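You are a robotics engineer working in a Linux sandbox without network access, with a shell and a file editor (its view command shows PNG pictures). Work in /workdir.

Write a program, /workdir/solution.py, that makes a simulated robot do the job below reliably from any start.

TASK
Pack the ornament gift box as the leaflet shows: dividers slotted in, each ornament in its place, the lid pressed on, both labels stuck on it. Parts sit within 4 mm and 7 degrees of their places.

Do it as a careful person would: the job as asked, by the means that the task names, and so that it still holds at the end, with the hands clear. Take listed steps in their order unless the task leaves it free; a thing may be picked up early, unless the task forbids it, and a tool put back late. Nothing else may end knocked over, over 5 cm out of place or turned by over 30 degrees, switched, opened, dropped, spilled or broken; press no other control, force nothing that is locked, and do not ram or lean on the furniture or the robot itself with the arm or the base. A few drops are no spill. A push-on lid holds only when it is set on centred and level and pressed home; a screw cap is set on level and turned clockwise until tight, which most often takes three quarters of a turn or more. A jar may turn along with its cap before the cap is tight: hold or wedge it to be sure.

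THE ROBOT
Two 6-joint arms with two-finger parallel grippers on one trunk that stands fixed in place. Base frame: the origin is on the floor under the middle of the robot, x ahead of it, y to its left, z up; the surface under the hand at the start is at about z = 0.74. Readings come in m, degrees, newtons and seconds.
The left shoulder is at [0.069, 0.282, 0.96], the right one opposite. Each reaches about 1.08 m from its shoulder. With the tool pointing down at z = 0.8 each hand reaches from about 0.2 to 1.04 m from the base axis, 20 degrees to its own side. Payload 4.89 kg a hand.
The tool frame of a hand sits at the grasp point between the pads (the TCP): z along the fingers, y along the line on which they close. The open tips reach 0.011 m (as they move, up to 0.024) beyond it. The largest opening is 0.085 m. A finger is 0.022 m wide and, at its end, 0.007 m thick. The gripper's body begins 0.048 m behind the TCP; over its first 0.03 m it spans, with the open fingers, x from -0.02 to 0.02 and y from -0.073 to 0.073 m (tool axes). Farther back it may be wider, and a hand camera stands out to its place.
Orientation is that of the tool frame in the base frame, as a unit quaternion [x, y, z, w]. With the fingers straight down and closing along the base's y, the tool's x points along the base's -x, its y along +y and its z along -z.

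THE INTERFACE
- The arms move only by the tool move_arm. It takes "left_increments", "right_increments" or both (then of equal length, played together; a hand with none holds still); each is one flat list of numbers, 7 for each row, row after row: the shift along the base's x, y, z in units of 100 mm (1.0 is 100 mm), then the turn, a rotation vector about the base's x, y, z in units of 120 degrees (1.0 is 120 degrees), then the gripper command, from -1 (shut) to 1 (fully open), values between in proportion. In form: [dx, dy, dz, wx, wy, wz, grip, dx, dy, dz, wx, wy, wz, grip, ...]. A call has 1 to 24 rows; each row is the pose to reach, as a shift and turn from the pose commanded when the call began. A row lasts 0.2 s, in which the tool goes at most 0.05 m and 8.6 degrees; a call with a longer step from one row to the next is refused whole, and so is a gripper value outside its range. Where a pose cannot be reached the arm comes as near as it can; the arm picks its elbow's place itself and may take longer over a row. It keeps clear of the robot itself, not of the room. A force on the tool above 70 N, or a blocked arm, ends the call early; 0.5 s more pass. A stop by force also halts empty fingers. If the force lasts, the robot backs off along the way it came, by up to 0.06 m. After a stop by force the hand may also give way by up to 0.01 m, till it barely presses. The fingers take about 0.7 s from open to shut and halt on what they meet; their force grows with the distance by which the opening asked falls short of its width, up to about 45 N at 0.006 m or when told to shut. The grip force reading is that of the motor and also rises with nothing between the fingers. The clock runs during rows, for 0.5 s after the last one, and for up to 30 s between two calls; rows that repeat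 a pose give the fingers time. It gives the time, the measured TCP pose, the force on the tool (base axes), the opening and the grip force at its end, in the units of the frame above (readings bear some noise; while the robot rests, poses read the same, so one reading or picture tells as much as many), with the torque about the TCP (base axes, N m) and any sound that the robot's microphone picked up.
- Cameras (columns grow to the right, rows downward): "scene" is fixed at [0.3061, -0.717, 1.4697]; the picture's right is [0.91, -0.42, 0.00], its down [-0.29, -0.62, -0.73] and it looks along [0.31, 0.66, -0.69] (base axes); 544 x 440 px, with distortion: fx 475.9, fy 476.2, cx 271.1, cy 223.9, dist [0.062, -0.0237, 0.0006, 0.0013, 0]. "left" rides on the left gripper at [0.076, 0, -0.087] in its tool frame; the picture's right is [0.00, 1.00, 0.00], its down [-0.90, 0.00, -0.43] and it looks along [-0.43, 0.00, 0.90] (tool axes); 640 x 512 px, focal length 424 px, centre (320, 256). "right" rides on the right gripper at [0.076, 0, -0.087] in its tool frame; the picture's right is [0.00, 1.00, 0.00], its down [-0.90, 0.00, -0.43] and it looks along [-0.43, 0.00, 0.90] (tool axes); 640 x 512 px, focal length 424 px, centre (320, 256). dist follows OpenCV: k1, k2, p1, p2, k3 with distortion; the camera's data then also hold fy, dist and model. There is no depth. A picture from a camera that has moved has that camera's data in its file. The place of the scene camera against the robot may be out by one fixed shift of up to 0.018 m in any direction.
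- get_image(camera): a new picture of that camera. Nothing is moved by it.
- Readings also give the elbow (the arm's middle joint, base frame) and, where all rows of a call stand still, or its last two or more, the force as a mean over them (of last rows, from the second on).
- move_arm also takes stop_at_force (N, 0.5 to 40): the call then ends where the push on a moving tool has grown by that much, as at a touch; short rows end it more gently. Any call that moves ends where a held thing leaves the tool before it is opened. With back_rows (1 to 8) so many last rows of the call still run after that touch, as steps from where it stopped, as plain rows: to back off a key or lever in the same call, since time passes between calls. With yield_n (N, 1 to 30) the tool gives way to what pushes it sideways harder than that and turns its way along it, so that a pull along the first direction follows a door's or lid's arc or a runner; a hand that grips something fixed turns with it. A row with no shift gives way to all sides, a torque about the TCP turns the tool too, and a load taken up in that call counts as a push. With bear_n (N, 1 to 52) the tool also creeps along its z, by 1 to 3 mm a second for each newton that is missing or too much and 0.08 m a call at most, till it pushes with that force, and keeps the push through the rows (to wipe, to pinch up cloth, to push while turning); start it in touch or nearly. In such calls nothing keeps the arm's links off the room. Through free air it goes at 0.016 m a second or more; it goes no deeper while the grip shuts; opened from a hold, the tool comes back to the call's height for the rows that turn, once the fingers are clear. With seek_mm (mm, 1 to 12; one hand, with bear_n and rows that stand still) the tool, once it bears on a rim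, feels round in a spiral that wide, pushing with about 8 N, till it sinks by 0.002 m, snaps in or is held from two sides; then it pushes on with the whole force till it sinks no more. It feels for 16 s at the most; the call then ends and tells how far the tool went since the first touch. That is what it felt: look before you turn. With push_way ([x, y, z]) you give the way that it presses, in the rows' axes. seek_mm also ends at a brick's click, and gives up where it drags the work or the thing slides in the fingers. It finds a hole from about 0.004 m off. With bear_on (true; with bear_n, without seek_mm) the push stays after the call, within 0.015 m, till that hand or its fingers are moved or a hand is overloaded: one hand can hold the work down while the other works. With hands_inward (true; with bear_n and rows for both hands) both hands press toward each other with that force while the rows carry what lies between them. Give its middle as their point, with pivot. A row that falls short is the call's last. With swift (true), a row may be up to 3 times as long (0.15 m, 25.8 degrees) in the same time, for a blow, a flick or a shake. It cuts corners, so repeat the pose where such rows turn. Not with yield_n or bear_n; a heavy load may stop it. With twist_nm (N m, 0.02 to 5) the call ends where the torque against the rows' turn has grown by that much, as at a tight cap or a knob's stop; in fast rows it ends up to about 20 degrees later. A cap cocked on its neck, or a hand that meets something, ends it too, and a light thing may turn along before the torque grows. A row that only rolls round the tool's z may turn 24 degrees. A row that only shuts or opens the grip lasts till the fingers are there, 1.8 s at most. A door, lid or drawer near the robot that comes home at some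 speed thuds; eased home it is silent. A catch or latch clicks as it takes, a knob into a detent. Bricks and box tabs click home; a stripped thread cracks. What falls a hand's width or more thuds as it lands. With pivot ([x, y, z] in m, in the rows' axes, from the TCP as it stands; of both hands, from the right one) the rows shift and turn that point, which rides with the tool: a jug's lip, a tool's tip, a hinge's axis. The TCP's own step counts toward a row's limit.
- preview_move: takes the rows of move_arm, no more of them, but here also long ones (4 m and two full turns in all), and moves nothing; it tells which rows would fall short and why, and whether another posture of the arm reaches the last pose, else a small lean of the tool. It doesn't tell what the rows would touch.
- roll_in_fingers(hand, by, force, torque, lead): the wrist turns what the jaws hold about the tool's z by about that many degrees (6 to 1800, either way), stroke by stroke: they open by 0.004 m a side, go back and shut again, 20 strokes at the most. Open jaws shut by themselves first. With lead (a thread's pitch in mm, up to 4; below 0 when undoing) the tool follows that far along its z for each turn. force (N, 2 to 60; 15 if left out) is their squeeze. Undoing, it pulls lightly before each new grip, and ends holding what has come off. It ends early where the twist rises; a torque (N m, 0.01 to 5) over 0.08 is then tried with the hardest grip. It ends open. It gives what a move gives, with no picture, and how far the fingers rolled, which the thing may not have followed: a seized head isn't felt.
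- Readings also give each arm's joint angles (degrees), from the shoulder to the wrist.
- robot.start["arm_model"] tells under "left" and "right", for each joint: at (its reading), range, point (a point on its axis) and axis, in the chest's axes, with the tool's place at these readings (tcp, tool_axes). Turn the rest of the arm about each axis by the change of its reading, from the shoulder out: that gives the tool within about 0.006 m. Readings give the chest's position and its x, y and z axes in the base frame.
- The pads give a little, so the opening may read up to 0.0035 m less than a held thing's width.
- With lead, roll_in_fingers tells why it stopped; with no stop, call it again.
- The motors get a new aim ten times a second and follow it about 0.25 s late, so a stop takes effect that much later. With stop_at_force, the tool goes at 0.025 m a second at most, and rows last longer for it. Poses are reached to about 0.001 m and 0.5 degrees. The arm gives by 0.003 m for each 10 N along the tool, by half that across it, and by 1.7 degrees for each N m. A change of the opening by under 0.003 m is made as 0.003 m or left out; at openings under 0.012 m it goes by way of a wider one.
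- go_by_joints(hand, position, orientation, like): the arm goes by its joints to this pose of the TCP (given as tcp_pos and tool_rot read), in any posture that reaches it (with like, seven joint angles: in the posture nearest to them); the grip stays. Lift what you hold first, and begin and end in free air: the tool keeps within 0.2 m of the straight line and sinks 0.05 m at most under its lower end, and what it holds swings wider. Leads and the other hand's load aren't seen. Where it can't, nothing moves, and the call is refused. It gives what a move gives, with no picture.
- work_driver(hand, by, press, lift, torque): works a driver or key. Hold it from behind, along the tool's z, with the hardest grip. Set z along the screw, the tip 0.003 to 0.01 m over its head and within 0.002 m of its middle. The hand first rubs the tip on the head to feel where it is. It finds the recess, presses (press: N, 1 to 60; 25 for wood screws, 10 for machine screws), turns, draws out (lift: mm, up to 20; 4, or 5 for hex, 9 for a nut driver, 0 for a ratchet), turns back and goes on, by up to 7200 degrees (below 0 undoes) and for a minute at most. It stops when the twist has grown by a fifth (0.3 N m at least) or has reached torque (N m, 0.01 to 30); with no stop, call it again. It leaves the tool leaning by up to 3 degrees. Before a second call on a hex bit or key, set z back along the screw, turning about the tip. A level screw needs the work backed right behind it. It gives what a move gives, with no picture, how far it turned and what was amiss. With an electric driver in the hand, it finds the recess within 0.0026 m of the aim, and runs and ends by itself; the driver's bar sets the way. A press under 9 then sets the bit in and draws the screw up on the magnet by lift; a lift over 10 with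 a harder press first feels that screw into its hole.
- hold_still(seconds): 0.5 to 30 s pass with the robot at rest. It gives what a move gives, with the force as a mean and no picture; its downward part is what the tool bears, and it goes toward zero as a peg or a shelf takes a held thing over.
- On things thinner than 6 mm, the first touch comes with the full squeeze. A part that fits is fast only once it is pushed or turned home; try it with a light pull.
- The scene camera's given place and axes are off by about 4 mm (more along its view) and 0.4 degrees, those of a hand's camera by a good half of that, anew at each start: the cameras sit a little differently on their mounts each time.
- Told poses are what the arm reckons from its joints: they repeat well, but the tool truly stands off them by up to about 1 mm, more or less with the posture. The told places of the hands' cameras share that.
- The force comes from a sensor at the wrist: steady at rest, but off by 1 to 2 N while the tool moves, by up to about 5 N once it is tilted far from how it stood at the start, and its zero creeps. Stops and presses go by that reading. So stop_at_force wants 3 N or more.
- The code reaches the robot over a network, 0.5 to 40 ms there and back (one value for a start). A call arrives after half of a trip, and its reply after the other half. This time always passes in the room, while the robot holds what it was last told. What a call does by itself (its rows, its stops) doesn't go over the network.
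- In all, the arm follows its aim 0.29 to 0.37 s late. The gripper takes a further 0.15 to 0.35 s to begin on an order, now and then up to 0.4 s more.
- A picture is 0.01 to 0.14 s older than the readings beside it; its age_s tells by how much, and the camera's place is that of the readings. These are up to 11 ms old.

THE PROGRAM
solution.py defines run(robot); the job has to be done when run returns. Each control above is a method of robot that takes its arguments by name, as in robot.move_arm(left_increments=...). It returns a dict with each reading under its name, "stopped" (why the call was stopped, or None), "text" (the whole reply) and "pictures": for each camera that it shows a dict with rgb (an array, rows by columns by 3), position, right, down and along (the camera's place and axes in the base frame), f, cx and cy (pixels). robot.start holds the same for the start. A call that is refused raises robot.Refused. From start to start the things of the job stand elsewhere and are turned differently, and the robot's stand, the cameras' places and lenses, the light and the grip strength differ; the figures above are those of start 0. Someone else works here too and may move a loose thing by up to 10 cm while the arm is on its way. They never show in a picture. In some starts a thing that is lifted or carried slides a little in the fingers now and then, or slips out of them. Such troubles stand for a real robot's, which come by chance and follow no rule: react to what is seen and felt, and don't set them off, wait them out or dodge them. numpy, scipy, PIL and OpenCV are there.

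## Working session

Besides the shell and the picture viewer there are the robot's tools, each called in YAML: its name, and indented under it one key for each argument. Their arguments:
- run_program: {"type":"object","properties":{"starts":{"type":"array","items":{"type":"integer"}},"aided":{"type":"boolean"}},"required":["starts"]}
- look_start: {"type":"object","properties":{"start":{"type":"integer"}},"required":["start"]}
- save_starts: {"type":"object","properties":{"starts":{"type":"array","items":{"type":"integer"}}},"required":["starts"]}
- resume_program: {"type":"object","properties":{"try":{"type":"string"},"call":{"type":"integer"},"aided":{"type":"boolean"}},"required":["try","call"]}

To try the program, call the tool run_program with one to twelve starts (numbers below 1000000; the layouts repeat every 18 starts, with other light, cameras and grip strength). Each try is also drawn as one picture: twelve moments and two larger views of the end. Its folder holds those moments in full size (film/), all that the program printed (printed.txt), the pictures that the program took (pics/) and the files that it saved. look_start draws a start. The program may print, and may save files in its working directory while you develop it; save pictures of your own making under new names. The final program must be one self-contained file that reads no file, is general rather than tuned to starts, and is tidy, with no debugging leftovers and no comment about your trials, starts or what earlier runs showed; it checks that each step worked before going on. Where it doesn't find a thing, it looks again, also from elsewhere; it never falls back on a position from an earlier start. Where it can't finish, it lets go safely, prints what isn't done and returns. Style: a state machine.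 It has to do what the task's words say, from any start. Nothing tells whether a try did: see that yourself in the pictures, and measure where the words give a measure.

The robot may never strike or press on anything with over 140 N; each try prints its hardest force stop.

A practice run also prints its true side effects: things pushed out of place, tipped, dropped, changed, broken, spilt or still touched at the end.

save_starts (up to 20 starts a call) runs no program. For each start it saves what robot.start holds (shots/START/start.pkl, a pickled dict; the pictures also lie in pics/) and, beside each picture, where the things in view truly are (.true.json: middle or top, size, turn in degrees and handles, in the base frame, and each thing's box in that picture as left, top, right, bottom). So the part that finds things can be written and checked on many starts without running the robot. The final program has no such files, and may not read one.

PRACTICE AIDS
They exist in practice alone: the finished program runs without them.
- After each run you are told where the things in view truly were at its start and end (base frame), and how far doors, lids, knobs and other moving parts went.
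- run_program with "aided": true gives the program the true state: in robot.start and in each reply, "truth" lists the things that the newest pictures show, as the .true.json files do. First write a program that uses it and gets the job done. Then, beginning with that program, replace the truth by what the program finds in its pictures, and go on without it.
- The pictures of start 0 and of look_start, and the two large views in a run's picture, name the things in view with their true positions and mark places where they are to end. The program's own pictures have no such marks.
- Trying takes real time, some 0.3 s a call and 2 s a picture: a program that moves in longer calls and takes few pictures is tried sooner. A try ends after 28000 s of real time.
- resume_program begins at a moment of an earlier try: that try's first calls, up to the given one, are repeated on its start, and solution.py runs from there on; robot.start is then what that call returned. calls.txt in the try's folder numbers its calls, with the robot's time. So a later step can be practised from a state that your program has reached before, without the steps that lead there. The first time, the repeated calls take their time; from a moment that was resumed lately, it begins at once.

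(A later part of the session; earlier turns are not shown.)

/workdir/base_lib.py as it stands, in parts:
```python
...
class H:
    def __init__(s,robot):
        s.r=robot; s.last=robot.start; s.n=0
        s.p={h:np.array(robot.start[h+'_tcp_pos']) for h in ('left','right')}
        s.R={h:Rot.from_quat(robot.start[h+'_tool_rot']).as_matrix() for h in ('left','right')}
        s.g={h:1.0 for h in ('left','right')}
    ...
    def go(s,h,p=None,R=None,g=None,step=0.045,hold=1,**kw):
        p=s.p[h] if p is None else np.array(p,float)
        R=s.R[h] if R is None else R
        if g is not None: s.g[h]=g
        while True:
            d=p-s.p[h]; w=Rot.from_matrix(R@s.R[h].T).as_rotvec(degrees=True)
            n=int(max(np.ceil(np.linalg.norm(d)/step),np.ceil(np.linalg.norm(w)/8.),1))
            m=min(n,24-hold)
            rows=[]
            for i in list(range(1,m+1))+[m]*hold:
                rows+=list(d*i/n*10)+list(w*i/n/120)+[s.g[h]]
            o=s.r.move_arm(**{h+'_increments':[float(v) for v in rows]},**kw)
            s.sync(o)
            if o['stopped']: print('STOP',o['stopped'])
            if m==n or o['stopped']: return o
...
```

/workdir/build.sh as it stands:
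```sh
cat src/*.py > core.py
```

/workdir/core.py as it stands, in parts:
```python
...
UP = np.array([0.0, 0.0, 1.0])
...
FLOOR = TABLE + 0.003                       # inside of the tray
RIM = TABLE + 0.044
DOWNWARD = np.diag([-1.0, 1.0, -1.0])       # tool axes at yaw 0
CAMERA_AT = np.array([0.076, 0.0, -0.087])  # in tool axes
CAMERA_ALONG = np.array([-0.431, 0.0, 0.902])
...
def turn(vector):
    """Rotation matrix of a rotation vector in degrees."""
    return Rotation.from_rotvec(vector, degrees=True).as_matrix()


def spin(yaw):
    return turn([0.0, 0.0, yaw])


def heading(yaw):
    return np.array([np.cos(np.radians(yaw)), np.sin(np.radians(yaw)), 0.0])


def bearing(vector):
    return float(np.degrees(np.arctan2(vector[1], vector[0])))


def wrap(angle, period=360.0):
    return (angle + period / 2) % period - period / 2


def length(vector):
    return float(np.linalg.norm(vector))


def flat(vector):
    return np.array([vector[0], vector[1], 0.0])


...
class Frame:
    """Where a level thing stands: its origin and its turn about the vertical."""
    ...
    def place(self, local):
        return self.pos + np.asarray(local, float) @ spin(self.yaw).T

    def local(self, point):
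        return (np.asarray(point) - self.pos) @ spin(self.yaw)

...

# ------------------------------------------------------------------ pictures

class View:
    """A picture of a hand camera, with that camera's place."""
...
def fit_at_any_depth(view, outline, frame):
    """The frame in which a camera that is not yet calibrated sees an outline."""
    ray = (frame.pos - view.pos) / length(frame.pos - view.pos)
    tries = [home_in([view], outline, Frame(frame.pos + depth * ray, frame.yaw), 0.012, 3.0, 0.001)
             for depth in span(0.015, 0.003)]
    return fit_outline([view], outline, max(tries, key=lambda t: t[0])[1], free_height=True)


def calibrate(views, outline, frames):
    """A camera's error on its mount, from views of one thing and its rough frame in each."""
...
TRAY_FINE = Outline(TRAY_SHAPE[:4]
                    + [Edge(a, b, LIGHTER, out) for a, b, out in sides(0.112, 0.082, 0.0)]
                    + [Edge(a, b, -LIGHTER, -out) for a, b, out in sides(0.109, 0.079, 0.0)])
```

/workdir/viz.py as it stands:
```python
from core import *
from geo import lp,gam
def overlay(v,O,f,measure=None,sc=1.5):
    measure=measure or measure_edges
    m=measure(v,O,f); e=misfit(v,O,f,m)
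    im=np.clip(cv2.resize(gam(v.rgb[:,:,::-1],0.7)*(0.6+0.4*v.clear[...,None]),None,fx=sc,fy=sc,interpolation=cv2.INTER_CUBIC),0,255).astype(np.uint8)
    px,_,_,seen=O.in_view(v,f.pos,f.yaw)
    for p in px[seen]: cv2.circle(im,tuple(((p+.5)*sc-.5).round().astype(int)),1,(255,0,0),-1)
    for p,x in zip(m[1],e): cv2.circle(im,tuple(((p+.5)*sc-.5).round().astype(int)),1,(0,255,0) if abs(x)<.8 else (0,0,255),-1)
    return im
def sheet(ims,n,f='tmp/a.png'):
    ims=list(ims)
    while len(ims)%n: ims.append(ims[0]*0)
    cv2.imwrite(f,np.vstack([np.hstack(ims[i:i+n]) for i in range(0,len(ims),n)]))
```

```bash
cd /workdir
cat > src/30_arm.py <<'E'

# ------------------------------------------------------------------ arms

class Trouble(Exception):
    """A step did not go as planned."""


@dataclass
class Pose:
    """A tool pose. At `yaw` the hand camera looks that way and the fingers close across it;
    `lean` tips the fingers toward a level direction by its length in degrees."""
    pos: np.ndarray
    yaw: float
    lean: tuple = (0.0, 0.0, 0.0)

    @property
    def axes(self):
        return turn([self.lean[1], -self.lean[0], 0.0]) @ spin(self.yaw) @ DOWNWARD

    def shifted(self, shift):
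        return replace(self, pos=self.pos + shift)

    def raised(self, height):
        return self.shifted(height * UP)

    def at_height(self, z):
        return replace(self, pos=at_height(self.pos, z))

    def toward(self, other, share):
        return Pose(self.pos + share * (other.pos - self.pos), self.yaw + share * (other.yaw - self.yaw),
                    np.add(self.lean, share * np.subtract(other.lean, self.lean)))


def pose_from(pos, axes, yaw_near):
    tilt = np.degrees(np.arccos(np.clip(-axes[2, 2], -1, 1)))
    lean = flat(axes[:, 2]) * tilt / (length(axes[:2, 2]) + 1e-9)
    upright = turn([-lean[1], lean[0], 0.0]) @ axes
    return Pose(np.array(pos, float), yaw_near + wrap(bearing(-upright[:, 0]) - yaw_near), lean)


def aimed(target, yaw, distance, lean=(0.0, 0.0, 0.0)):
    """The pose from which the hand camera looks straight at a target."""
    pose = Pose(np.zeros(3), yaw, lean)
    return pose.shifted(target - pose.axes @ (CAMERA_AT + distance * CAMERA_ALONG))


class Arm:
    """One arm with its gripper and camera."""
    UPPER, FORE, SIDE_STEP, WRIST, HAND = 0.425, 0.392, 0.134, 0.1, 0.242

    def __init__(self, robot, name):
        self.robot, self.name = robot, name
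        self.side = 1.0 if name == "left" else -1.0
        self.base = np.array([0.06, 0.42 * self.side, 0.96])
        self.reading = robot.start
        self.mount = np.zeros(6)
        self.asked = 0.085
        self.pose = pose_from(*self._measured(), 0.0)

    def _measured(self):
        quaternion = self.reading[self.name + "_tool_rot"]
        return np.array(self.reading[self.name + "_tcp_pos"]), Rotation.from_quat(quaternion).as_matrix()

    @property
    def opening(self):
        return self.reading[self.name + "_gripper_width"]

    @property
    def force(self):
        return np.array(self.reading[self.name + "_ft_force"])

    @property
    def actual(self):
        return pose_from(*self._measured(), self.pose.yaw)

    def outward(self, point):
        """The direction from the arm's base to a point."""
        return bearing(np.asarray(point) - self.base)

    def joints(self, pose):
        """Elbow, forearm's end and the two wrist joints at a pose; None if it is out of range."""
        axes = pose.axes
        hand_root = pose.pos - self.HAND * axes[:, 2]
        radius = length(flat(hand_root - self.base))
        if radius < 0.25:
            return None
        ahead = heading(self.outward(hand_root) + self.side * np.degrees(np.arcsin(self.SIDE_STEP / radius)))
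        left = np.cross(UP, ahead)
        link = np.cross(axes[:, 2], left)
        if length(link) < 0.3:
            return None
        link /= length(link)
        roll = np.degrees(np.arctan2(np.cross(axes[:, 0], link) @ axes[:, 2], -link @ axes[:, 0]))
        wrist = hand_root - self.WRIST * link
        forearm_end = wrist + self.side * self.SIDE_STEP * left
        reach = forearm_end - self.base
        distance = length(reach)
        if not 0.17 < distance < self.UPPER + self.FORE - 0.005 or abs(roll) > 170:
            return None
        bend = np.arccos((self.UPPER ** 2 + distance ** 2 - self.FORE ** 2) / (2 * self.UPPER * distance))
        rise = np.arctan2(reach[2], reach @ ahead) + bend
        elbow = self.base + self.UPPER * (np.cos(rise) * ahead + np.sin(rise) * UP)
        return elbow, forearm_end, wrist, hand_root

    def _play(self, poses, openings, **options):
        """One call: a row for each pose. Returns why it stopped early, or None."""
        start, rows = self.pose, []
        for pose, opening in zip(poses, openings):
            change = Rotation.from_matrix(pose.axes @ start.axes.T).as_rotvec(degrees=True)
            rows += [*(pose.pos - start.pos) / 0.1, *change / 120, np.clip(opening / 0.0425 - 1, -1, 1)]
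        self.reading = self.robot.move_arm(**{self.name + "_increments": [float(v) for v in rows]}, **options)
        self.pose, self.asked = poses[-1], openings[-1]
        if self.reading["stopped"]:
            self.pose = self.actual
        return self.reading["stopped"]

    def follow(self, *poses, step=0.045, opening=None, rest=1, **options):
        """Goes through the poses in straight lines. Returns why it stopped early, or None."""
        rows, last = [], self.pose
        for pose in poses:
            angle = Rotation.from_matrix(pose.axes @ last.axes.T).magnitude()
            angle = max(np.degrees(angle), abs(pose.yaw - last.yaw))
            count = int(max(length(pose.pos - last.pos) / step, angle / 7.5)) + 1
            rows += [last.toward(pose, (k + 1) / count) for k in range(count)]
            last = pose
        rows += [last] * rest
        for first in range(0, len(rows), 22):
            part = rows[first:first + 22]
            stopped = self._play(part, [self.asked if opening is None else opening] * len(part), **options)
            if stopped:
                return stopped
        return None

    def go(self, *poses, **options):
        """As `follow`, where nothing should be in the way."""
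        stopped = self.follow(*poses, **options)
        if stopped:
            raise Trouble(f"the {self.name} arm stopped: {stopped}")
        if length(self.actual.pos - self.pose.pos) > 0.006:
            self.pose = self.actual
            raise Trouble(f"the {self.name} arm fell short")

    def touch(self, pose, force, step=0.004):
        """Goes slowly to a pose; True if it met something with that force on the way."""
        return bool(self.follow(pose, step=step, rest=0, stop_at_force=force))

    def grip(self, opening):
        self._play([self.pose] * 2, [opening] * 2)
        return self.opening

    def look(self):
        picture = self.robot.get_image(camera=self.name)["pictures"][self.name]
        return View(picture, self.opening, self.mount)

E
sh build.sh
cat > dev.py <<'E'
from core import *
import core, pickle
np.set_printoptions(precision=4,suppress=True,linewidth=200)
def T(robot,cam='scene',show=None):
    t=robot.get_image(camera=cam).get('truth') or []
    return t
def rel(t,F,names=None):
    for x in t:
        l=F.local(x['centre'])*1000
        if abs(l[0])<130 and abs(l[1])<100 and (names is None or any(n in x['name'] for n in names)):
            print('   %-20s %6.1f %6.1f z %.3f yaw %6.1f tilt %s'%(x['name'],l[0],l[1],x['centre'][2],wrap(x['yaw']-F.yaw),x['tilt']))
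def st(a,msg=''):
    print(msg,'d',((a.actual.pos-a.pose.pos)*1000).round(1),'dyaw %.2f'%(a.actual.yaw-a.pose.yaw),'pos',a.actual.pos,'F',a.force,'w',a.opening,'gf',a.reading[a.name+'_grip_force'],a.reading['stopped'] or '',a.reading.get('sound',''))
def save(v,name): pickle.dump(v,open(f'view_{name}.pkl','wb'))
def calib(a,F):
    r=a.outward(F.pos); V=[]
    for yaw,h in ((r-80,0.19),(r-80,0.06),(r+80,0.06),(r+80,0.19)):
        p=Pose(F.pos+h*UP-heading(yaw)*0.03,yaw)
        a.go(p,rest=2); V.append(a.look()); st(a,'cal')
    fs=[fit_at_any_depth(v,TRAY_FINE,F) for v in V]
    a.mount,F,e=calibrate(V,TRAY_FINE,[f[1] for f in fs])
    print('mount',a.mount,F,e,[round(f[0],2) for f in fs])
    return F
E
cat > solution.py <<'E'
import sys; sys.path.insert(0,'/workdir')
from dev import *
def run(robot):
    L,R=Arm(robot,'left'),Arm(robot,'right')
    L.go(Pose(np.array([0.45,0.35,1.05]),0))
    F=calib(R,Frame(np.array([0.674,-0.017,RIM]),-93))
    # long divider
    def pick(x,y,yaw):
        p=Pose(np.array([x,y,0.782-0.018+0.024]),yaw)
        R.go(R.pose.at_height(0.9),p.at_height(0.9),p.raised(0.04),opening=0.018); R.go(p,step=0.02)
        R.grip(0); st(R,'grip'); R.go(p.raised(0.03),step=0.01); st(R,'lift'); R.go(p.at_height(0.87))
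    def put(xy,yaw):
        p=Pose(at_height(F.place([*xy,0]),FLOOR+0.018+0.024),yaw)
        R.go(p.at_height(0.87),p.raised(0.047),rest=2); st(R,'over'); R.look()
        R.touch(p.raised(-0.002),6); st(R,'down')
        print(R.reading['text'][-300:])
        R.grip(0.012); R.go(p.at_height(0.93)); R.grip(0.085); R.look()
        rel(T(robot),F)
    pick(0.795,-0.0172,91); put((0,0),F.yaw+180)
    pick(0.829-0.02*np.cos(np.radians(91)),-0.0166-0.02,91); put((0.0573,-0.02),F.yaw+90)
    pick(0.863-0.02*np.cos(np.radians(91)),-0.016-0.02,91); put((-0.0573,-0.02),F.yaw+90)
E
```

```text
(no output)
```

run_program:
  starts: [0]
  aided: true

```text
start 0: the program ran to its end; ended at 77 s after 49 calls; force stops 0; side effects: none; picture: runs/008_start0/film.png
truly, at the start (base frame, m): large kraft tray middle [0.674, -0.017, 0.762], turned -93.0 degrees; long divider middle [0.795, -0.017, 0.764], turned -89.0 degrees; short divider middle [0.829, -0.016, 0.764], turned -89.0 degrees; short divider middle [0.863, -0.015, 0.764], turned -89.0 degrees; red bauble middle [0.613, 0.172, 0.764], turned 70.0 degrees; red bauble middle [0.479, 0.311, 0.76], turned 46.0 degrees; gold bauble middle [0.717, 0.26, 0.764], turned -2.0 degrees; gold bauble middle [0.827, 0.187, 0.764], turned -169.0 degrees; red yarn ball middle [0.83, 0.093, 0.756], turned 101.0 degrees; red yarn ball middle [0.407, 0.286, 0.756], turned -175.0 degrees; gilded pine cone middle [0.731, 0.325, 0.759], turned -180.0 degrees; gilded pine cone middle [0.732, 0.205, 0.759], turned 0.0 degrees; berry sprig middle [0.717, 0.413, 0.757], turned 57.0 degrees; cinnamon bundle middle [0.845, 0.329, 0.756], turned -90.0 degrees; berry sprig middle [0.509, 0.053, 0.754], turned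 179.0 degrees; cinnamon bundle middle [1.006, 0.342, 0.752], turned -86.0 degrees
truly, at the end (base frame, m): large kraft tray middle [0.674, -0.016, 0.762], turned -93.0 degrees; long divider middle [0.674, -0.014, 0.782], turned -94.0 degrees; short divider middle [0.671, -0.07, 0.77], turned 177.0 degrees; short divider middle [0.678, 0.043, 0.792], turned 176.0 degrees; red bauble middle [0.613, 0.172, 0.764], turned 70.0 degrees; red bauble middle [0.479, 0.311, 0.76], turned 46.0 degrees; gold bauble middle [0.717, 0.26, 0.764], turned -2.0 degrees; gold bauble middle [0.827, 0.187, 0.764], turned -169.0 degrees; red yarn ball middle [0.83, 0.093, 0.756], turned 101.0 degrees; red yarn ball middle [0.407, 0.286, 0.756], turned -175.0 degrees; gilded pine cone middle [0.731, 0.325, 0.759], turned -180.0 degrees; gilded pine cone middle [0.732, 0.205, 0.759], turned 0.0 degrees; berry sprig middle [0.717, 0.413, 0.757], turned 57.0 degrees; cinnamon bundle middle [0.845, 0.329, 0.756], turned -90.0 degrees; berry sprig middle [0.509, 0.053, 0.754], turned 179.0 degrees; cinnamon bundle middle [1.006, 0.342, 0.752], turned -86.0 degrees
1.0, 0.0], [0.0, 0.0, 1.0]]
stopped in row 5 (right hand): the force on the tool changed by as much as was asked; the commanded pose now lies on the row's line, as far along as the tool got
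   large kraft tray        0.8    0.3 z 0.762 yaw    0.2 tilt 0
   long divider           -0.2    0.3 z 0.782 yaw    0.2 tilt 11
grip d [-0.2 -0.8 -0.8] dyaw -0.19 pos [ 0.8291 -0.0374  0.7872] F [ 0.  -1.  -0.2] w 0.0029 gf 40.0  
lift d [-0.4 -0.6 -0.5] dyaw -0.19 pos [ 0.8289 -0.0372  0.8175] F [ 0.4 -0.7 -0.7] w 0.0029 gf 39.1  
over d [-0.4 -0.2 -0.7] dyaw -0.03 pos [ 0.6502 -0.0725  0.8313] F [ 0.2 -0.8  0.1] w 0.0029 gf 39.6  
down d [0. 0. 0.] dyaw 0.00 pos [ 0.6507 -0.0724  0.8044] F [-0.4 -1.1  1.3] w 0.0029 gf 39.6 stopped in row 9 (right hand): the force on the tool changed by as much as was asked; the commanded pose now lies on the row's line, as far along as the tool got 
bout the tool's z of: [150.0, -190.0]
chest position: [0.0, -0.0001, 0.96]
chest axes: [[1.0, 0.0, 0.0], [0.0, 1.0, 0.0], [0.0, 0.0, 1.0]]
stopped in row 9 (right hand): the force on the tool changed by as much as was asked; the commanded pose now lies on the row's line, as far along as the tool got
   large kraft tray        0.8    0.3 z 0.762 yaw    0.2 tilt 0
   long divider           -1.3    1.2 z 0.782 yaw    0.2 tilt 11
   short divider          54.9    0.3 z 0.771 yaw  -89.8 tilt 11
grip d [-0.3 -0.5 -0.1] dyaw -0.35 pos [ 0.863  -0.0365  0.7879] F [-0.2 -0.9  0.7] w 0.0029 gf 39.2  
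lift d [-0.3 -0.4 -0.2] dyaw -0.35 pos [ 0.863  -0.0364  0.8178] F [-0.3 -0.3 -0.6] w 0.0029 gf 39.9  
over d [-0.4 -0.4  0.4] dyaw -0.25 pos [0.6565 0.0417 0.8324] F [ 0.  -1.4 -0.2] w 0.0029 gf 39.4  
down d [0. 0. 0.] dyaw 0.00 pos [0.657  0.0418 0.8267] F [ 0.2 -1.3  1.5] w 0.0029 gf 39.4 stopped in row 4 (right hand): the force on the tool changed by as much as was asked; the commanded pose now lies on the row's line, as far along as the tool got 
bout the tool's z of: [140.0, -200.0]
chest position: [0.0, -0.0001, 0.96]
chest axes: [[1.0, 0.0, 0.0], [0.0, 1.0, 0.0], [0.0, 0.0, 1.0]]
stopped in row 4 (right hand): the force on the tool changed by as much as was asked; the commanded pose now lies on the row's line, as far along as the tool got
   large kraft tray       -0.2    0.3 z 0.762 yaw    0.2 tilt 0
   long divider           -2.2    0.2 z 0.782 yaw   -0.8 tilt 11
   short divider          53.9    0.3 z 0.770 yaw  -89.8 tilt 11
   short divider         -59.4    1.0 z 0.792 yaw  -90.8 tilt 11
```

```bash
cd /workdir && ls && cat solution.py && cat dev.py && cat build.sh && wc -l src/*
```

```text
__pycache__
base_lib.py
build.sh
core.py
dev.py
geo.py
mont.py
mounts.pkl
pics
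runs
shots
solution.py
src
start0
t_cal.py
t_cal2.py
tmp
tools_m.py
viz.py
import sys; sys.path.insert(0,'/workdir')
from dev import *
def run(robot):
    L,R=Arm(robot,'left'),Arm(robot,'right')
    L.go(Pose(np.array([0.45,0.35,1.05]),0))
    F=calib(R,Frame(np.array([0.674,-0.017,RIM]),-93))
    # long divider
    def pick(x,y,yaw):
        p=Pose(np.array([x,y,0.782-0.018+0.024]),yaw)
        R.go(R.pose.at_height(0.9),p.at_height(0.9),p.raised(0.04),opening=0.018); R.go(p,step=0.02)
        R.grip(0); st(R,'grip'); R.go(p.raised(0.03),step=0.01); st(R,'lift'); R.go(p.at_height(0.87))
    def put(xy,yaw):
        p=Pose(at_height(F.place([*xy,0]),FLOOR+0.018+0.024),yaw)
        R.go(p.at_height(0.87),p.raised(0.047),rest=2); st(R,'over'); R.look()
        R.touch(p.raised(-0.002),6); st(R,'down')
        print(R.reading['text'][-300:])
        R.grip(0.012); R.go(p.at_height(0.93)); R.grip(0.085); R.look()
        rel(T(robot),F)
    pick(0.795,-0.0172,91); put((0,0),F.yaw+180)
    pick(0.829-0.02*np.cos(np.radians(91)),-0.0166-0.02,91); put((0.0573,-0.02),F.yaw+90)
    pick(0.863-0.02*np.cos(np.radians(91)),-0.016-0.02,91); put((-0.0573,-0.02),F.yaw+90)
from core import *
import core, pickle
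np.set_printoptions(precision=4,suppress=True,linewidth=200)
def T(robot,cam='scene',show=None):
    t=robot.get_image(camera=cam).get('truth') or []
    return t
def rel(t,F,names=None):
    for x in t:
        l=F.local(x['centre'])*1000
        if abs(l[0])<130 and abs(l[1])<100 and (names is None or any(n in x['name'] for n in names)):
            print('   %-20s %6.1f %6.1f z %.3f yaw %6.1f tilt %s'%(x['name'],l[0],l[1],x['centre'][2],wrap(x['yaw']-F.yaw),x['tilt']))
def st(a,msg=''):
    print(msg,'d',((a.actual.pos-a.pose.pos)*1000).round(1),'dyaw %.2f'%(a.actual.yaw-a.pose.yaw),'pos',a.actual.pos,'F',a.force,'w',a.opening,'gf',a.reading[a.name+'_grip_force'],a.reading['stopped'] or '',a.reading.get('sound',''))
def save(v,name): pickle.dump(v,open(f'view_{name}.pkl','wb'))
def calib(a,F):
    r=a.outward(F.pos); V=[]
    for yaw,h in ((r-80,0.19),(r-80,0.06),(r+80,0.06),(r+80,0.19)):
        p=Pose(F.pos+h*UP-heading(yaw)*0.03,yaw)
        a.go(p,rest=2); V.append(a.look()); st(a,'cal')
    fs=[fit_at_any_depth(v,TRAY_FINE,F) for v in V]
    a.mount,F,e=calibrate(V,TRAY_FINE,[f[1] for f in fs])
    print('mount',a.mount,F,e,[round(f[0],2) for f in fs])
    return F
cat src/*.py > core.py
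   80 src/10_geometry.py
   65 src/20_view.py
  157 src/25_outline.py
  154 src/30_arm.py
  456 total
```

```bash
cd /workdir && cat src/10_geometry.py src/20_view.py
```

```text
import itertools
from dataclasses import dataclass, replace

import cv2
import numpy as np
from scipy.optimize import least_squares
from scipy.spatial.transform import Rotation

MM = 0.001
UP = np.array([0.0, 0.0, 1.0])
TABLE = 0.74
FLOOR = TABLE + 0.003                       # inside of the tray
RIM = TABLE + 0.044
DOWNWARD = np.diag([-1.0, 1.0, -1.0])       # tool axes at yaw 0
CAMERA_AT = np.array([0.076, 0.0, -0.087])  # in tool axes
CAMERA_ALONG = np.array([-0.431, 0.0, 0.902])


# ------------------------------------------------------------------ geometry

def turn(vector):
    """Rotation matrix of a rotation vector in degrees."""
    return Rotation.from_rotvec(vector, degrees=True).as_matrix()


def spin(yaw):
    return turn([0.0, 0.0, yaw])


def heading(yaw):
    return np.array([np.cos(np.radians(yaw)), np.sin(np.radians(yaw)), 0.0])


def bearing(vector):
    return float(np.degrees(np.arctan2(vector[1], vector[0])))


def wrap(angle, period=360.0):
    return (angle + period / 2) % period - period / 2


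def length(vector):
    return float(np.linalg.norm(vector))


def flat(vector):
    return np.array([vector[0], vector[1], 0.0])


def at_height(point, z):
    return np.array([point[0], point[1], z])


@dataclass
class Frame:
    """Where a level thing stands: its origin and its turn about the vertical."""
    pos: np.ndarray
    yaw: float

    def place(self, local):
        return self.pos + np.asarray(local, float) @ spin(self.yaw).T

    def local(self, point):
        return (np.asarray(point) - self.pos) @ spin(self.yaw)

    def moved(self, change):
        """Changed by (dx, dy, dyaw[, dz]), in millimetres and degrees."""
        dz = change[3] if len(change) > 3 else 0.0
        return Frame(self.pos + MM * np.array([change[0], change[1], dz]), self.yaw + change[2])


def tip_reach(opening):
    """How far the finger tips stand out beyond the TCP."""
    return float(np.interp(opening, [0.0, 0.02, 0.035, 0.05, 0.065, 0.085],
                           [0.024, 0.0238, 0.0227, 0.0207, 0.0176, 0.011]))


def corners(xs, ys, zs):
    return np.array(list(itertools.product(xs, ys, zs)), float)


# ------------------------------------------------------------------ pictures

class View:
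    """A picture of a hand camera, with that camera's place."""

    def __init__(self, picture, opening, mount):
        self.rgb = picture["rgb"].astype(np.float32)
        self.f = picture["f"]
        self.centre = np.array([picture["cx"], picture["cy"]])
        self.told_pos = np.array(picture["position"], float)
        axes = np.column_stack([picture["right"], picture["down"], picture["along"]])
        self.told_axes = Rotation.from_matrix(axes).as_matrix()
        self.remount(mount)
        self.clear = self._beside_fingers(opening)
        self.smooth = cv2.GaussianBlur(self.rgb, (0, 0), 0.7)

    def remount(self, mount):
        """Applies the camera's error on its mount: shift (mm) and turn (degrees)."""
        self.pos = self.told_pos + self.told_axes @ mount[:3] * MM
        self.axes = self.told_axes @ turn(mount[3:])

    def _beside_fingers(self, opening):
        tool_to_camera = np.array([[0.0, 1.0, 0.0], [-0.902, 0.0, -0.431], CAMERA_ALONG])
        tip, half = tip_reach(opening), opening / 2
        pad = corners((-0.011, 0.011), (half, half + 0.013), (tip - 0.04, tip))
        links = np.vstack([corners((-0.014, 0.014), (half, half + 0.03), (tip - 0.04,)),
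                           corners((-0.02, 0.02), (0.02, 0.07), (-0.07,))])
        hidden = np.zeros(self.rgb.shape[:2], np.uint8)
        for part, side in itertools.product((pad, links), (1, -1)):
            seen = (part * [1, side, 1] - CAMERA_AT) @ tool_to_camera.T
            pixels = self.centre + self.f * seen[:, :2] / seen[:, 2:]
            cv2.fillConvexPoly(hidden, cv2.convexHull(pixels.astype(np.int32)), 1)
        hidden = cv2.dilate(hidden, np.ones((25, 25), np.uint8))
        hidden[:3], hidden[-3:], hidden[:, :3], hidden[:, -3:] = 1, 1, 1, 1
        return hidden == 0

    def project(self, points):
        seen = (np.asarray(points) - self.pos) @ self.axes
        return self.centre + self.f * seen[..., :2] / np.maximum(seen[..., 2:], 1e-3)

    def rays(self, pixels):
        offsets = (np.asarray(pixels, float) - self.centre) / self.f
        rays = np.concatenate([offsets, np.ones_like(offsets[..., :1])], -1) @ self.axes.T
        return rays / np.linalg.norm(rays, axis=-1, keepdims=True)

    def on_level(self, pixels, z):
        rays = self.rays(pixels)
        return self.pos + rays * (z - self.pos[2]) / np.minimum(rays[..., 2:], -1e-3)

    def lookup(self, image, pixels):
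        """Values of the nearest pixels; outside the picture, those of its border."""
        columns = np.clip(np.rint(pixels[..., 0]), 0, image.shape[1] - 1).astype(int)
        rows = np.clip(np.rint(pixels[..., 1]), 0, image.shape[0] - 1).astype(int)
        return image[rows, columns]

    def sees(self, points):
        return self.lookup(self.clear, self.project(points))

    def sample(self, image, pixels):
        pixels = np.asarray(pixels, np.float32)
        grid = pixels.reshape(len(pixels), -1, 2)
        values = cv2.remap(image, grid[..., 0], grid[..., 1], cv2.INTER_LINEAR,
                           borderMode=cv2.BORDER_REPLICATE)
        return values.reshape(pixels.shape[:-1] + image.shape[2:])
```

```bash
cd /workdir && cat src/25_outline.py src/30_arm.py
```

```text
# ------------------------------------------------------------------ fitting outlines

WARMER = np.array([1.0, 0.0, -1.0])
LIGHTER = np.array([0.33, 0.34, 0.33])


@dataclass
class Edge:
    """A straight edge. Seen from above, its left side exceeds its right side in `cue`.
    With `facing`, it shows only to a camera that stands on that side of it."""
    start: tuple
    end: tuple
    cue: np.ndarray
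    facing: tuple = (0.0, 0.0, 0.0)


class Outline:
    """The edges of a thing, as points along them in the thing's own frame."""

    def __init__(self, edges, spacing=0.005):
        rows = []
        for edge in edges:
            start, run = np.array(edge.start, float), np.subtract(edge.end, edge.start)
            count = max(2, int(length(run) / spacing))
            rows += [np.r_[start + run * (k + 0.5) / count, run / length(run), edge.cue, edge.facing]
                     for k in range(count)]
        self.points, self.tangents, self.cues, self.facing = np.hsplit(np.array(rows), 4)

    def in_view(self, view, spots, yaw):
        """For the thing at each spot: pixels, leftward normals and what can be seen."""
        axes = spin(yaw).T
        points = np.asarray(spots)[..., None, :] + self.points @ axes
        pixels = view.project(points)
        along = view.project(points + MM * self.tangents @ axes) - pixels
        along /= np.linalg.norm(along, axis=-1, keepdims=True) + 1e-9
        shown = ((view.pos - points) * (self.facing @ axes)).sum(-1) >= 0
        return pixels, along[..., ::-1] * [1, -1], shown, shown & view.lookup(view.clear, pixels)


def sides(half_x, half_y, z, middle=(0.0, 0.0)):
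    """Start, end and outward direction of a level rectangle's sides, anticlockwise."""
    ring = np.array([(-1, -1), (1, -1), (1, 1), (-1, 1), (-1, -1)]) * [half_x, half_y] + middle
    outward = np.array([(0, -1, 0), (1, 0, 0), (0, 1, 0), (-1, 0, 0)], float)
    return [((*a, z), (*b, z), out) for a, b, out in zip(ring, ring[1:], outward)]


def span(half, step):
    count = int(round(half / step))
    return np.arange(-count, count + 1) * step


def search_outline(views, outline, spots, yaws, step):
    """The score and frame, out of these spots and yaws, at which the outline shows best."""
    best = (-np.inf, None)
    for yaw in yaws:
        total, weight = 0.0, 0.0
        for view in views:
            pixels, normals, shown, seen = outline.in_view(view, spots, yaw)
            offset = normals * max(1.5, step * view.f / length(spots.mean(0) - view.pos))
            left, right = (view.sample(view.smooth, pixels + k * offset) for k in (1, -1))
            contrast = ((left - right) * outline.cues).sum(-1) / (20 + (left + right).mean(-1) / 2)
            total = total + (contrast / (np.abs(contrast) + 0.15) * seen).sum(1)
            weight = weight + 0.3 * shown.sum(1) + 0.7 * seen.sum(1)
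        score = total / np.maximum(weight, 1)
        if score.max() > best[0]:
            best = (float(score.max()), Frame(spots[score.argmax()], float(yaw)))
    return best


def home_in(views, outline, frame, reach, yaw_reach, finest=0.0006):
    """Searches round a frame in ever finer steps."""
    radius = np.linalg.norm(outline.points[:, :2], axis=1).max()
    while True:
        step = max(reach / 6, finest)
        yaw_step = np.degrees(step / radius)
        spots = frame.pos + corners(span(reach, step), span(reach, step), (0.0,))
        score, frame = search_outline(views, outline, spots, frame.yaw + span(yaw_reach, yaw_step), step)
        if step <= finest:
            return score, frame
        reach, yaw_reach = 2 * step, min(2 * yaw_step, yaw_reach)


def measure_edges(view, outline, frame, window=2.5):
    """The nearest edge at each point of an outline: indices, pixels and normals."""
    pixels, normals, _, seen = outline.in_view(view, frame.pos, frame.yaw)
    steps = span(window + 0.75, 0.25)
    tangents = normals[:, ::-1] * [1, -1]
    grid = (pixels[:, None, None] + steps[:, None, None] * normals[:, None, None]
            + span(3, 1)[:, None] * tangents[:, None, None])
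    colours = view.sample(view.smooth, grid).mean(2)
    profile = (colours * outline.cues[:, None]).sum(2) / (20 + colours.mean((1, 2)))[:, None]
    slope = profile[:, 6:] - profile[:, :-6]
    peak = slope.argmax(1)
    inner = np.clip(peak, 1, slope.shape[1] - 2)
    before, top, after = (slope[np.arange(len(peak)), inner + k] for k in (-1, 0, 1))
    offset = steps[inner + 3] + 0.125 * (after - before) / (2 * top - before - after + 1e-6)
    good = seen & (peak == inner) & (top > 0.04)
    return np.flatnonzero(good), (pixels + offset[:, None] * normals)[good], normals[good]


def misfit(view, outline, frame, measured):
    index, pixels, normals = measured
    return ((view.project(frame.place(outline.points[index])) - pixels) * normals).sum(1)


def fit_outline(views, outline, frame, free_height=False, measure=measure_edges):
    """Fits a frame to the edges near it: the share of the outline that agrees, and the frame."""
    stiffness = np.array([0.05, 0.05, 0.05, 0.3 if free_height else 100.0])
    for _ in range(2):
        found = [measure(view, outline, frame) for view in views]

        def errors(change):
            parts = [misfit(v, outline, frame.moved(change), m) for v, m in zip(views, found)]
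            return np.concatenate(parts + [stiffness * change])

        result = least_squares(errors, np.zeros(4), loss="soft_l1", f_scale=0.3)
        frame = frame.moved(result.x)
    shown, seen = np.sum([[mask.sum() for mask in outline.in_view(view, frame.pos, frame.yaw)[2:]]
                          for view in views], 0)
    return (np.abs(result.fun[:-4]) < 0.8).sum() / max(seen, 0.5 * shown, 1), frame


def fit_at_any_depth(view, outline, frame):
    """The frame in which a camera that is not yet calibrated sees an outline."""
    ray = (frame.pos - view.pos) / length(frame.pos - view.pos)
    tries = [home_in([view], outline, Frame(frame.pos + depth * ray, frame.yaw), 0.012, 3.0, 0.001)
             for depth in span(0.015, 0.003)]
    return fit_outline([view], outline, max(tries, key=lambda t: t[0])[1], free_height=True)


def calibrate(views, outline, frames):
    """A camera's error on its mount, from views of one thing and its rough frame in each."""
    frame, mount = Frame(at_height(frames[0].pos, RIM), frames[0].yaw), np.zeros(6)
    for _ in range(3):
        found = [measure_edges(v, outline, f) for v, f in zip(views, frames)]

        def errors(x):
            for view in views:
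                view.remount(x[:6])
            parts = [misfit(v, outline, frame.moved(x[6:]), m) for v, m in zip(views, found)]
            return np.concatenate(parts + [np.repeat(x[:6] / [6, 6, 15, 0.6, 0.6, 0.6], 16)])

        result = least_squares(errors, np.r_[mount, 0, 0, 0], loss="soft_l1", f_scale=0.3)
        mount, frame = result.x[:6], frame.moved(result.x[6:])
        errors(np.r_[mount, 0, 0, 0])
        frames = [frame] * len(views)
    return mount, frame, float(np.median(np.abs(result.fun[:-96])))


TRAY_SHAPE = ([Edge(a, b, WARMER, -out) for a, b, out in sides(0.112, 0.082, 0.0)]
              + [Edge(a, b, WARMER, out) for a, b, out in sides(0.112, 0.082, TABLE - RIM)])
TRAY_ROUGH = Outline(TRAY_SHAPE, 0.016)
TRAY_FINE = Outline(TRAY_SHAPE[:4]
                    + [Edge(a, b, LIGHTER, out) for a, b, out in sides(0.112, 0.082, 0.0)]
                    + [Edge(a, b, -LIGHTER, -out) for a, b, out in sides(0.109, 0.079, 0.0)])


# ------------------------------------------------------------------ arms

class Trouble(Exception):
    """A step did not go as planned."""


@dataclass
class Pose:
    """A tool pose. At `yaw` the hand camera looks that way and the fingers close across it;
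    `lean` tips the fingers toward a level direction by its length in degrees."""
    pos: np.ndarray
    yaw: float
    lean: tuple = (0.0, 0.0, 0.0)

    @property
    def axes(self):
        return turn([self.lean[1], -self.lean[0], 0.0]) @ spin(self.yaw) @ DOWNWARD

    def shifted(self, shift):
        return replace(self, pos=self.pos + shift)

    def raised(self, height):
        return self.shifted(height * UP)

    def at_height(self, z):
        return replace(self, pos=at_height(self.pos, z))

    def toward(self, other, share):
        return Pose(self.pos + share * (other.pos - self.pos), self.yaw + share * (other.yaw - self.yaw),
                    np.add(self.lean, share * np.subtract(other.lean, self.lean)))


def pose_from(pos, axes, yaw_near):
    tilt = np.degrees(np.arccos(np.clip(-axes[2, 2], -1, 1)))
    lean = flat(axes[:, 2]) * tilt / (length(axes[:2, 2]) + 1e-9)
    upright = turn([-lean[1], lean[0], 0.0]) @ axes
    return Pose(np.array(pos, float), yaw_near + wrap(bearing(-upright[:, 0]) - yaw_near), lean)


def aimed(target, yaw, distance, lean=(0.0, 0.0, 0.0)):
    """The pose from which the hand camera looks straight at a target."""
    pose = Pose(np.zeros(3), yaw, lean)
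    return pose.shifted(target - pose.axes @ (CAMERA_AT + distance * CAMERA_ALONG))


class Arm:
    """One arm with its gripper and camera."""
    UPPER, FORE, SIDE_STEP, WRIST, HAND = 0.425, 0.392, 0.134, 0.1, 0.242

    def __init__(self, robot, name):
        self.robot, self.name = robot, name
        self.side = 1.0 if name == "left" else -1.0
        self.base = np.array([0.06, 0.42 * self.side, 0.96])
        self.reading = robot.start
        self.mount = np.zeros(6)
        self.asked = 0.085
        self.pose = pose_from(*self._measured(), 0.0)

    def _measured(self):
        quaternion = self.reading[self.name + "_tool_rot"]
        return np.array(self.reading[self.name + "_tcp_pos"]), Rotation.from_quat(quaternion).as_matrix()

    @property
    def opening(self):
        return self.reading[self.name + "_gripper_width"]

    @property
    def force(self):
        return np.array(self.reading[self.name + "_ft_force"])

    @property
    def actual(self):
        return pose_from(*self._measured(), self.pose.yaw)

    def outward(self, point):
        """The direction from the arm's base to a point."""
        return bearing(np.asarray(point) - self.base)

    def joints(self, pose):
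        """Elbow, forearm's end and the two wrist joints at a pose; None if it is out of range."""
        axes = pose.axes
        hand_root = pose.pos - self.HAND * axes[:, 2]
        radius = length(flat(hand_root - self.base))
        if radius < 0.25:
            return None
        ahead = heading(self.outward(hand_root) + self.side * np.degrees(np.arcsin(self.SIDE_STEP / radius)))
        left = np.cross(UP, ahead)
        link = np.cross(axes[:, 2], left)
        if length(link) < 0.3:
            return None
        link /= length(link)
        roll = np.degrees(np.arctan2(np.cross(axes[:, 0], link) @ axes[:, 2], -link @ axes[:, 0]))
        wrist = hand_root - self.WRIST * link
        forearm_end = wrist + self.side * self.SIDE_STEP * left
        reach = forearm_end - self.base
        distance = length(reach)
        if not 0.17 < distance < self.UPPER + self.FORE - 0.005 or abs(roll) > 170:
            return None
        bend = np.arccos((self.UPPER ** 2 + distance ** 2 - self.FORE ** 2) / (2 * self.UPPER * distance))
        rise = np.arctan2(reach[2], reach @ ahead) + bend
        elbow = self.base + self.UPPER * (np.cos(rise) * ahead + np.sin(rise) * UP)
        return elbow, forearm_end, wrist, hand_root

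    def _play(self, poses, openings, **options):
        """One call: a row for each pose. Returns why it stopped early, or None."""
        start, rows = self.pose, []
        for pose, opening in zip(poses, openings):
            change = Rotation.from_matrix(pose.axes @ start.axes.T).as_rotvec(degrees=True)
            rows += [*(pose.pos - start.pos) / 0.1, *change / 120, np.clip(opening / 0.0425 - 1, -1, 1)]
        self.reading = self.robot.move_arm(**{self.name + "_increments": [float(v) for v in rows]}, **options)
        self.pose, self.asked = poses[-1], openings[-1]
        if self.reading["stopped"]:
            self.pose = self.actual
        return self.reading["stopped"]

    def follow(self, *poses, step=0.045, opening=None, rest=1, **options):
        """Goes through the poses in straight lines. Returns why it stopped early, or None."""
        rows, last = [], self.pose
        for pose in poses:
            angle = Rotation.from_matrix(pose.axes @ last.axes.T).magnitude()
            angle = max(np.degrees(angle), abs(pose.yaw - last.yaw))
            count = int(max(length(pose.pos - last.pos) / step, angle / 7.5)) + 1
            rows += [last.toward(pose, (k + 1) / count) for k in range(count)]
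            last = pose
        rows += [last] * rest
        for first in range(0, len(rows), 22):
            part = rows[first:first + 22]
            stopped = self._play(part, [self.asked if opening is None else opening] * len(part), **options)
            if stopped:
                return stopped
        return None

    def go(self, *poses, **options):
        """As `follow`, where nothing should be in the way."""
        stopped = self.follow(*poses, **options)
        if stopped:
            raise Trouble(f"the {self.name} arm stopped: {stopped}")
        if length(self.actual.pos - self.pose.pos) > 0.006:
            self.pose = self.actual
            raise Trouble(f"the {self.name} arm fell short")

    def touch(self, pose, force, step=0.004):
        """Goes slowly to a pose; True if it met something with that force on the way."""
        return bool(self.follow(pose, step=step, rest=0, stop_at_force=force))

    def grip(self, opening):
        self._play([self.pose] * 2, [opening] * 2)
        return self.opening

    def look(self):
        picture = self.robot.get_image(camera=self.name)["pictures"][self.name]
        return View(picture, self.opening, self.mount)
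```

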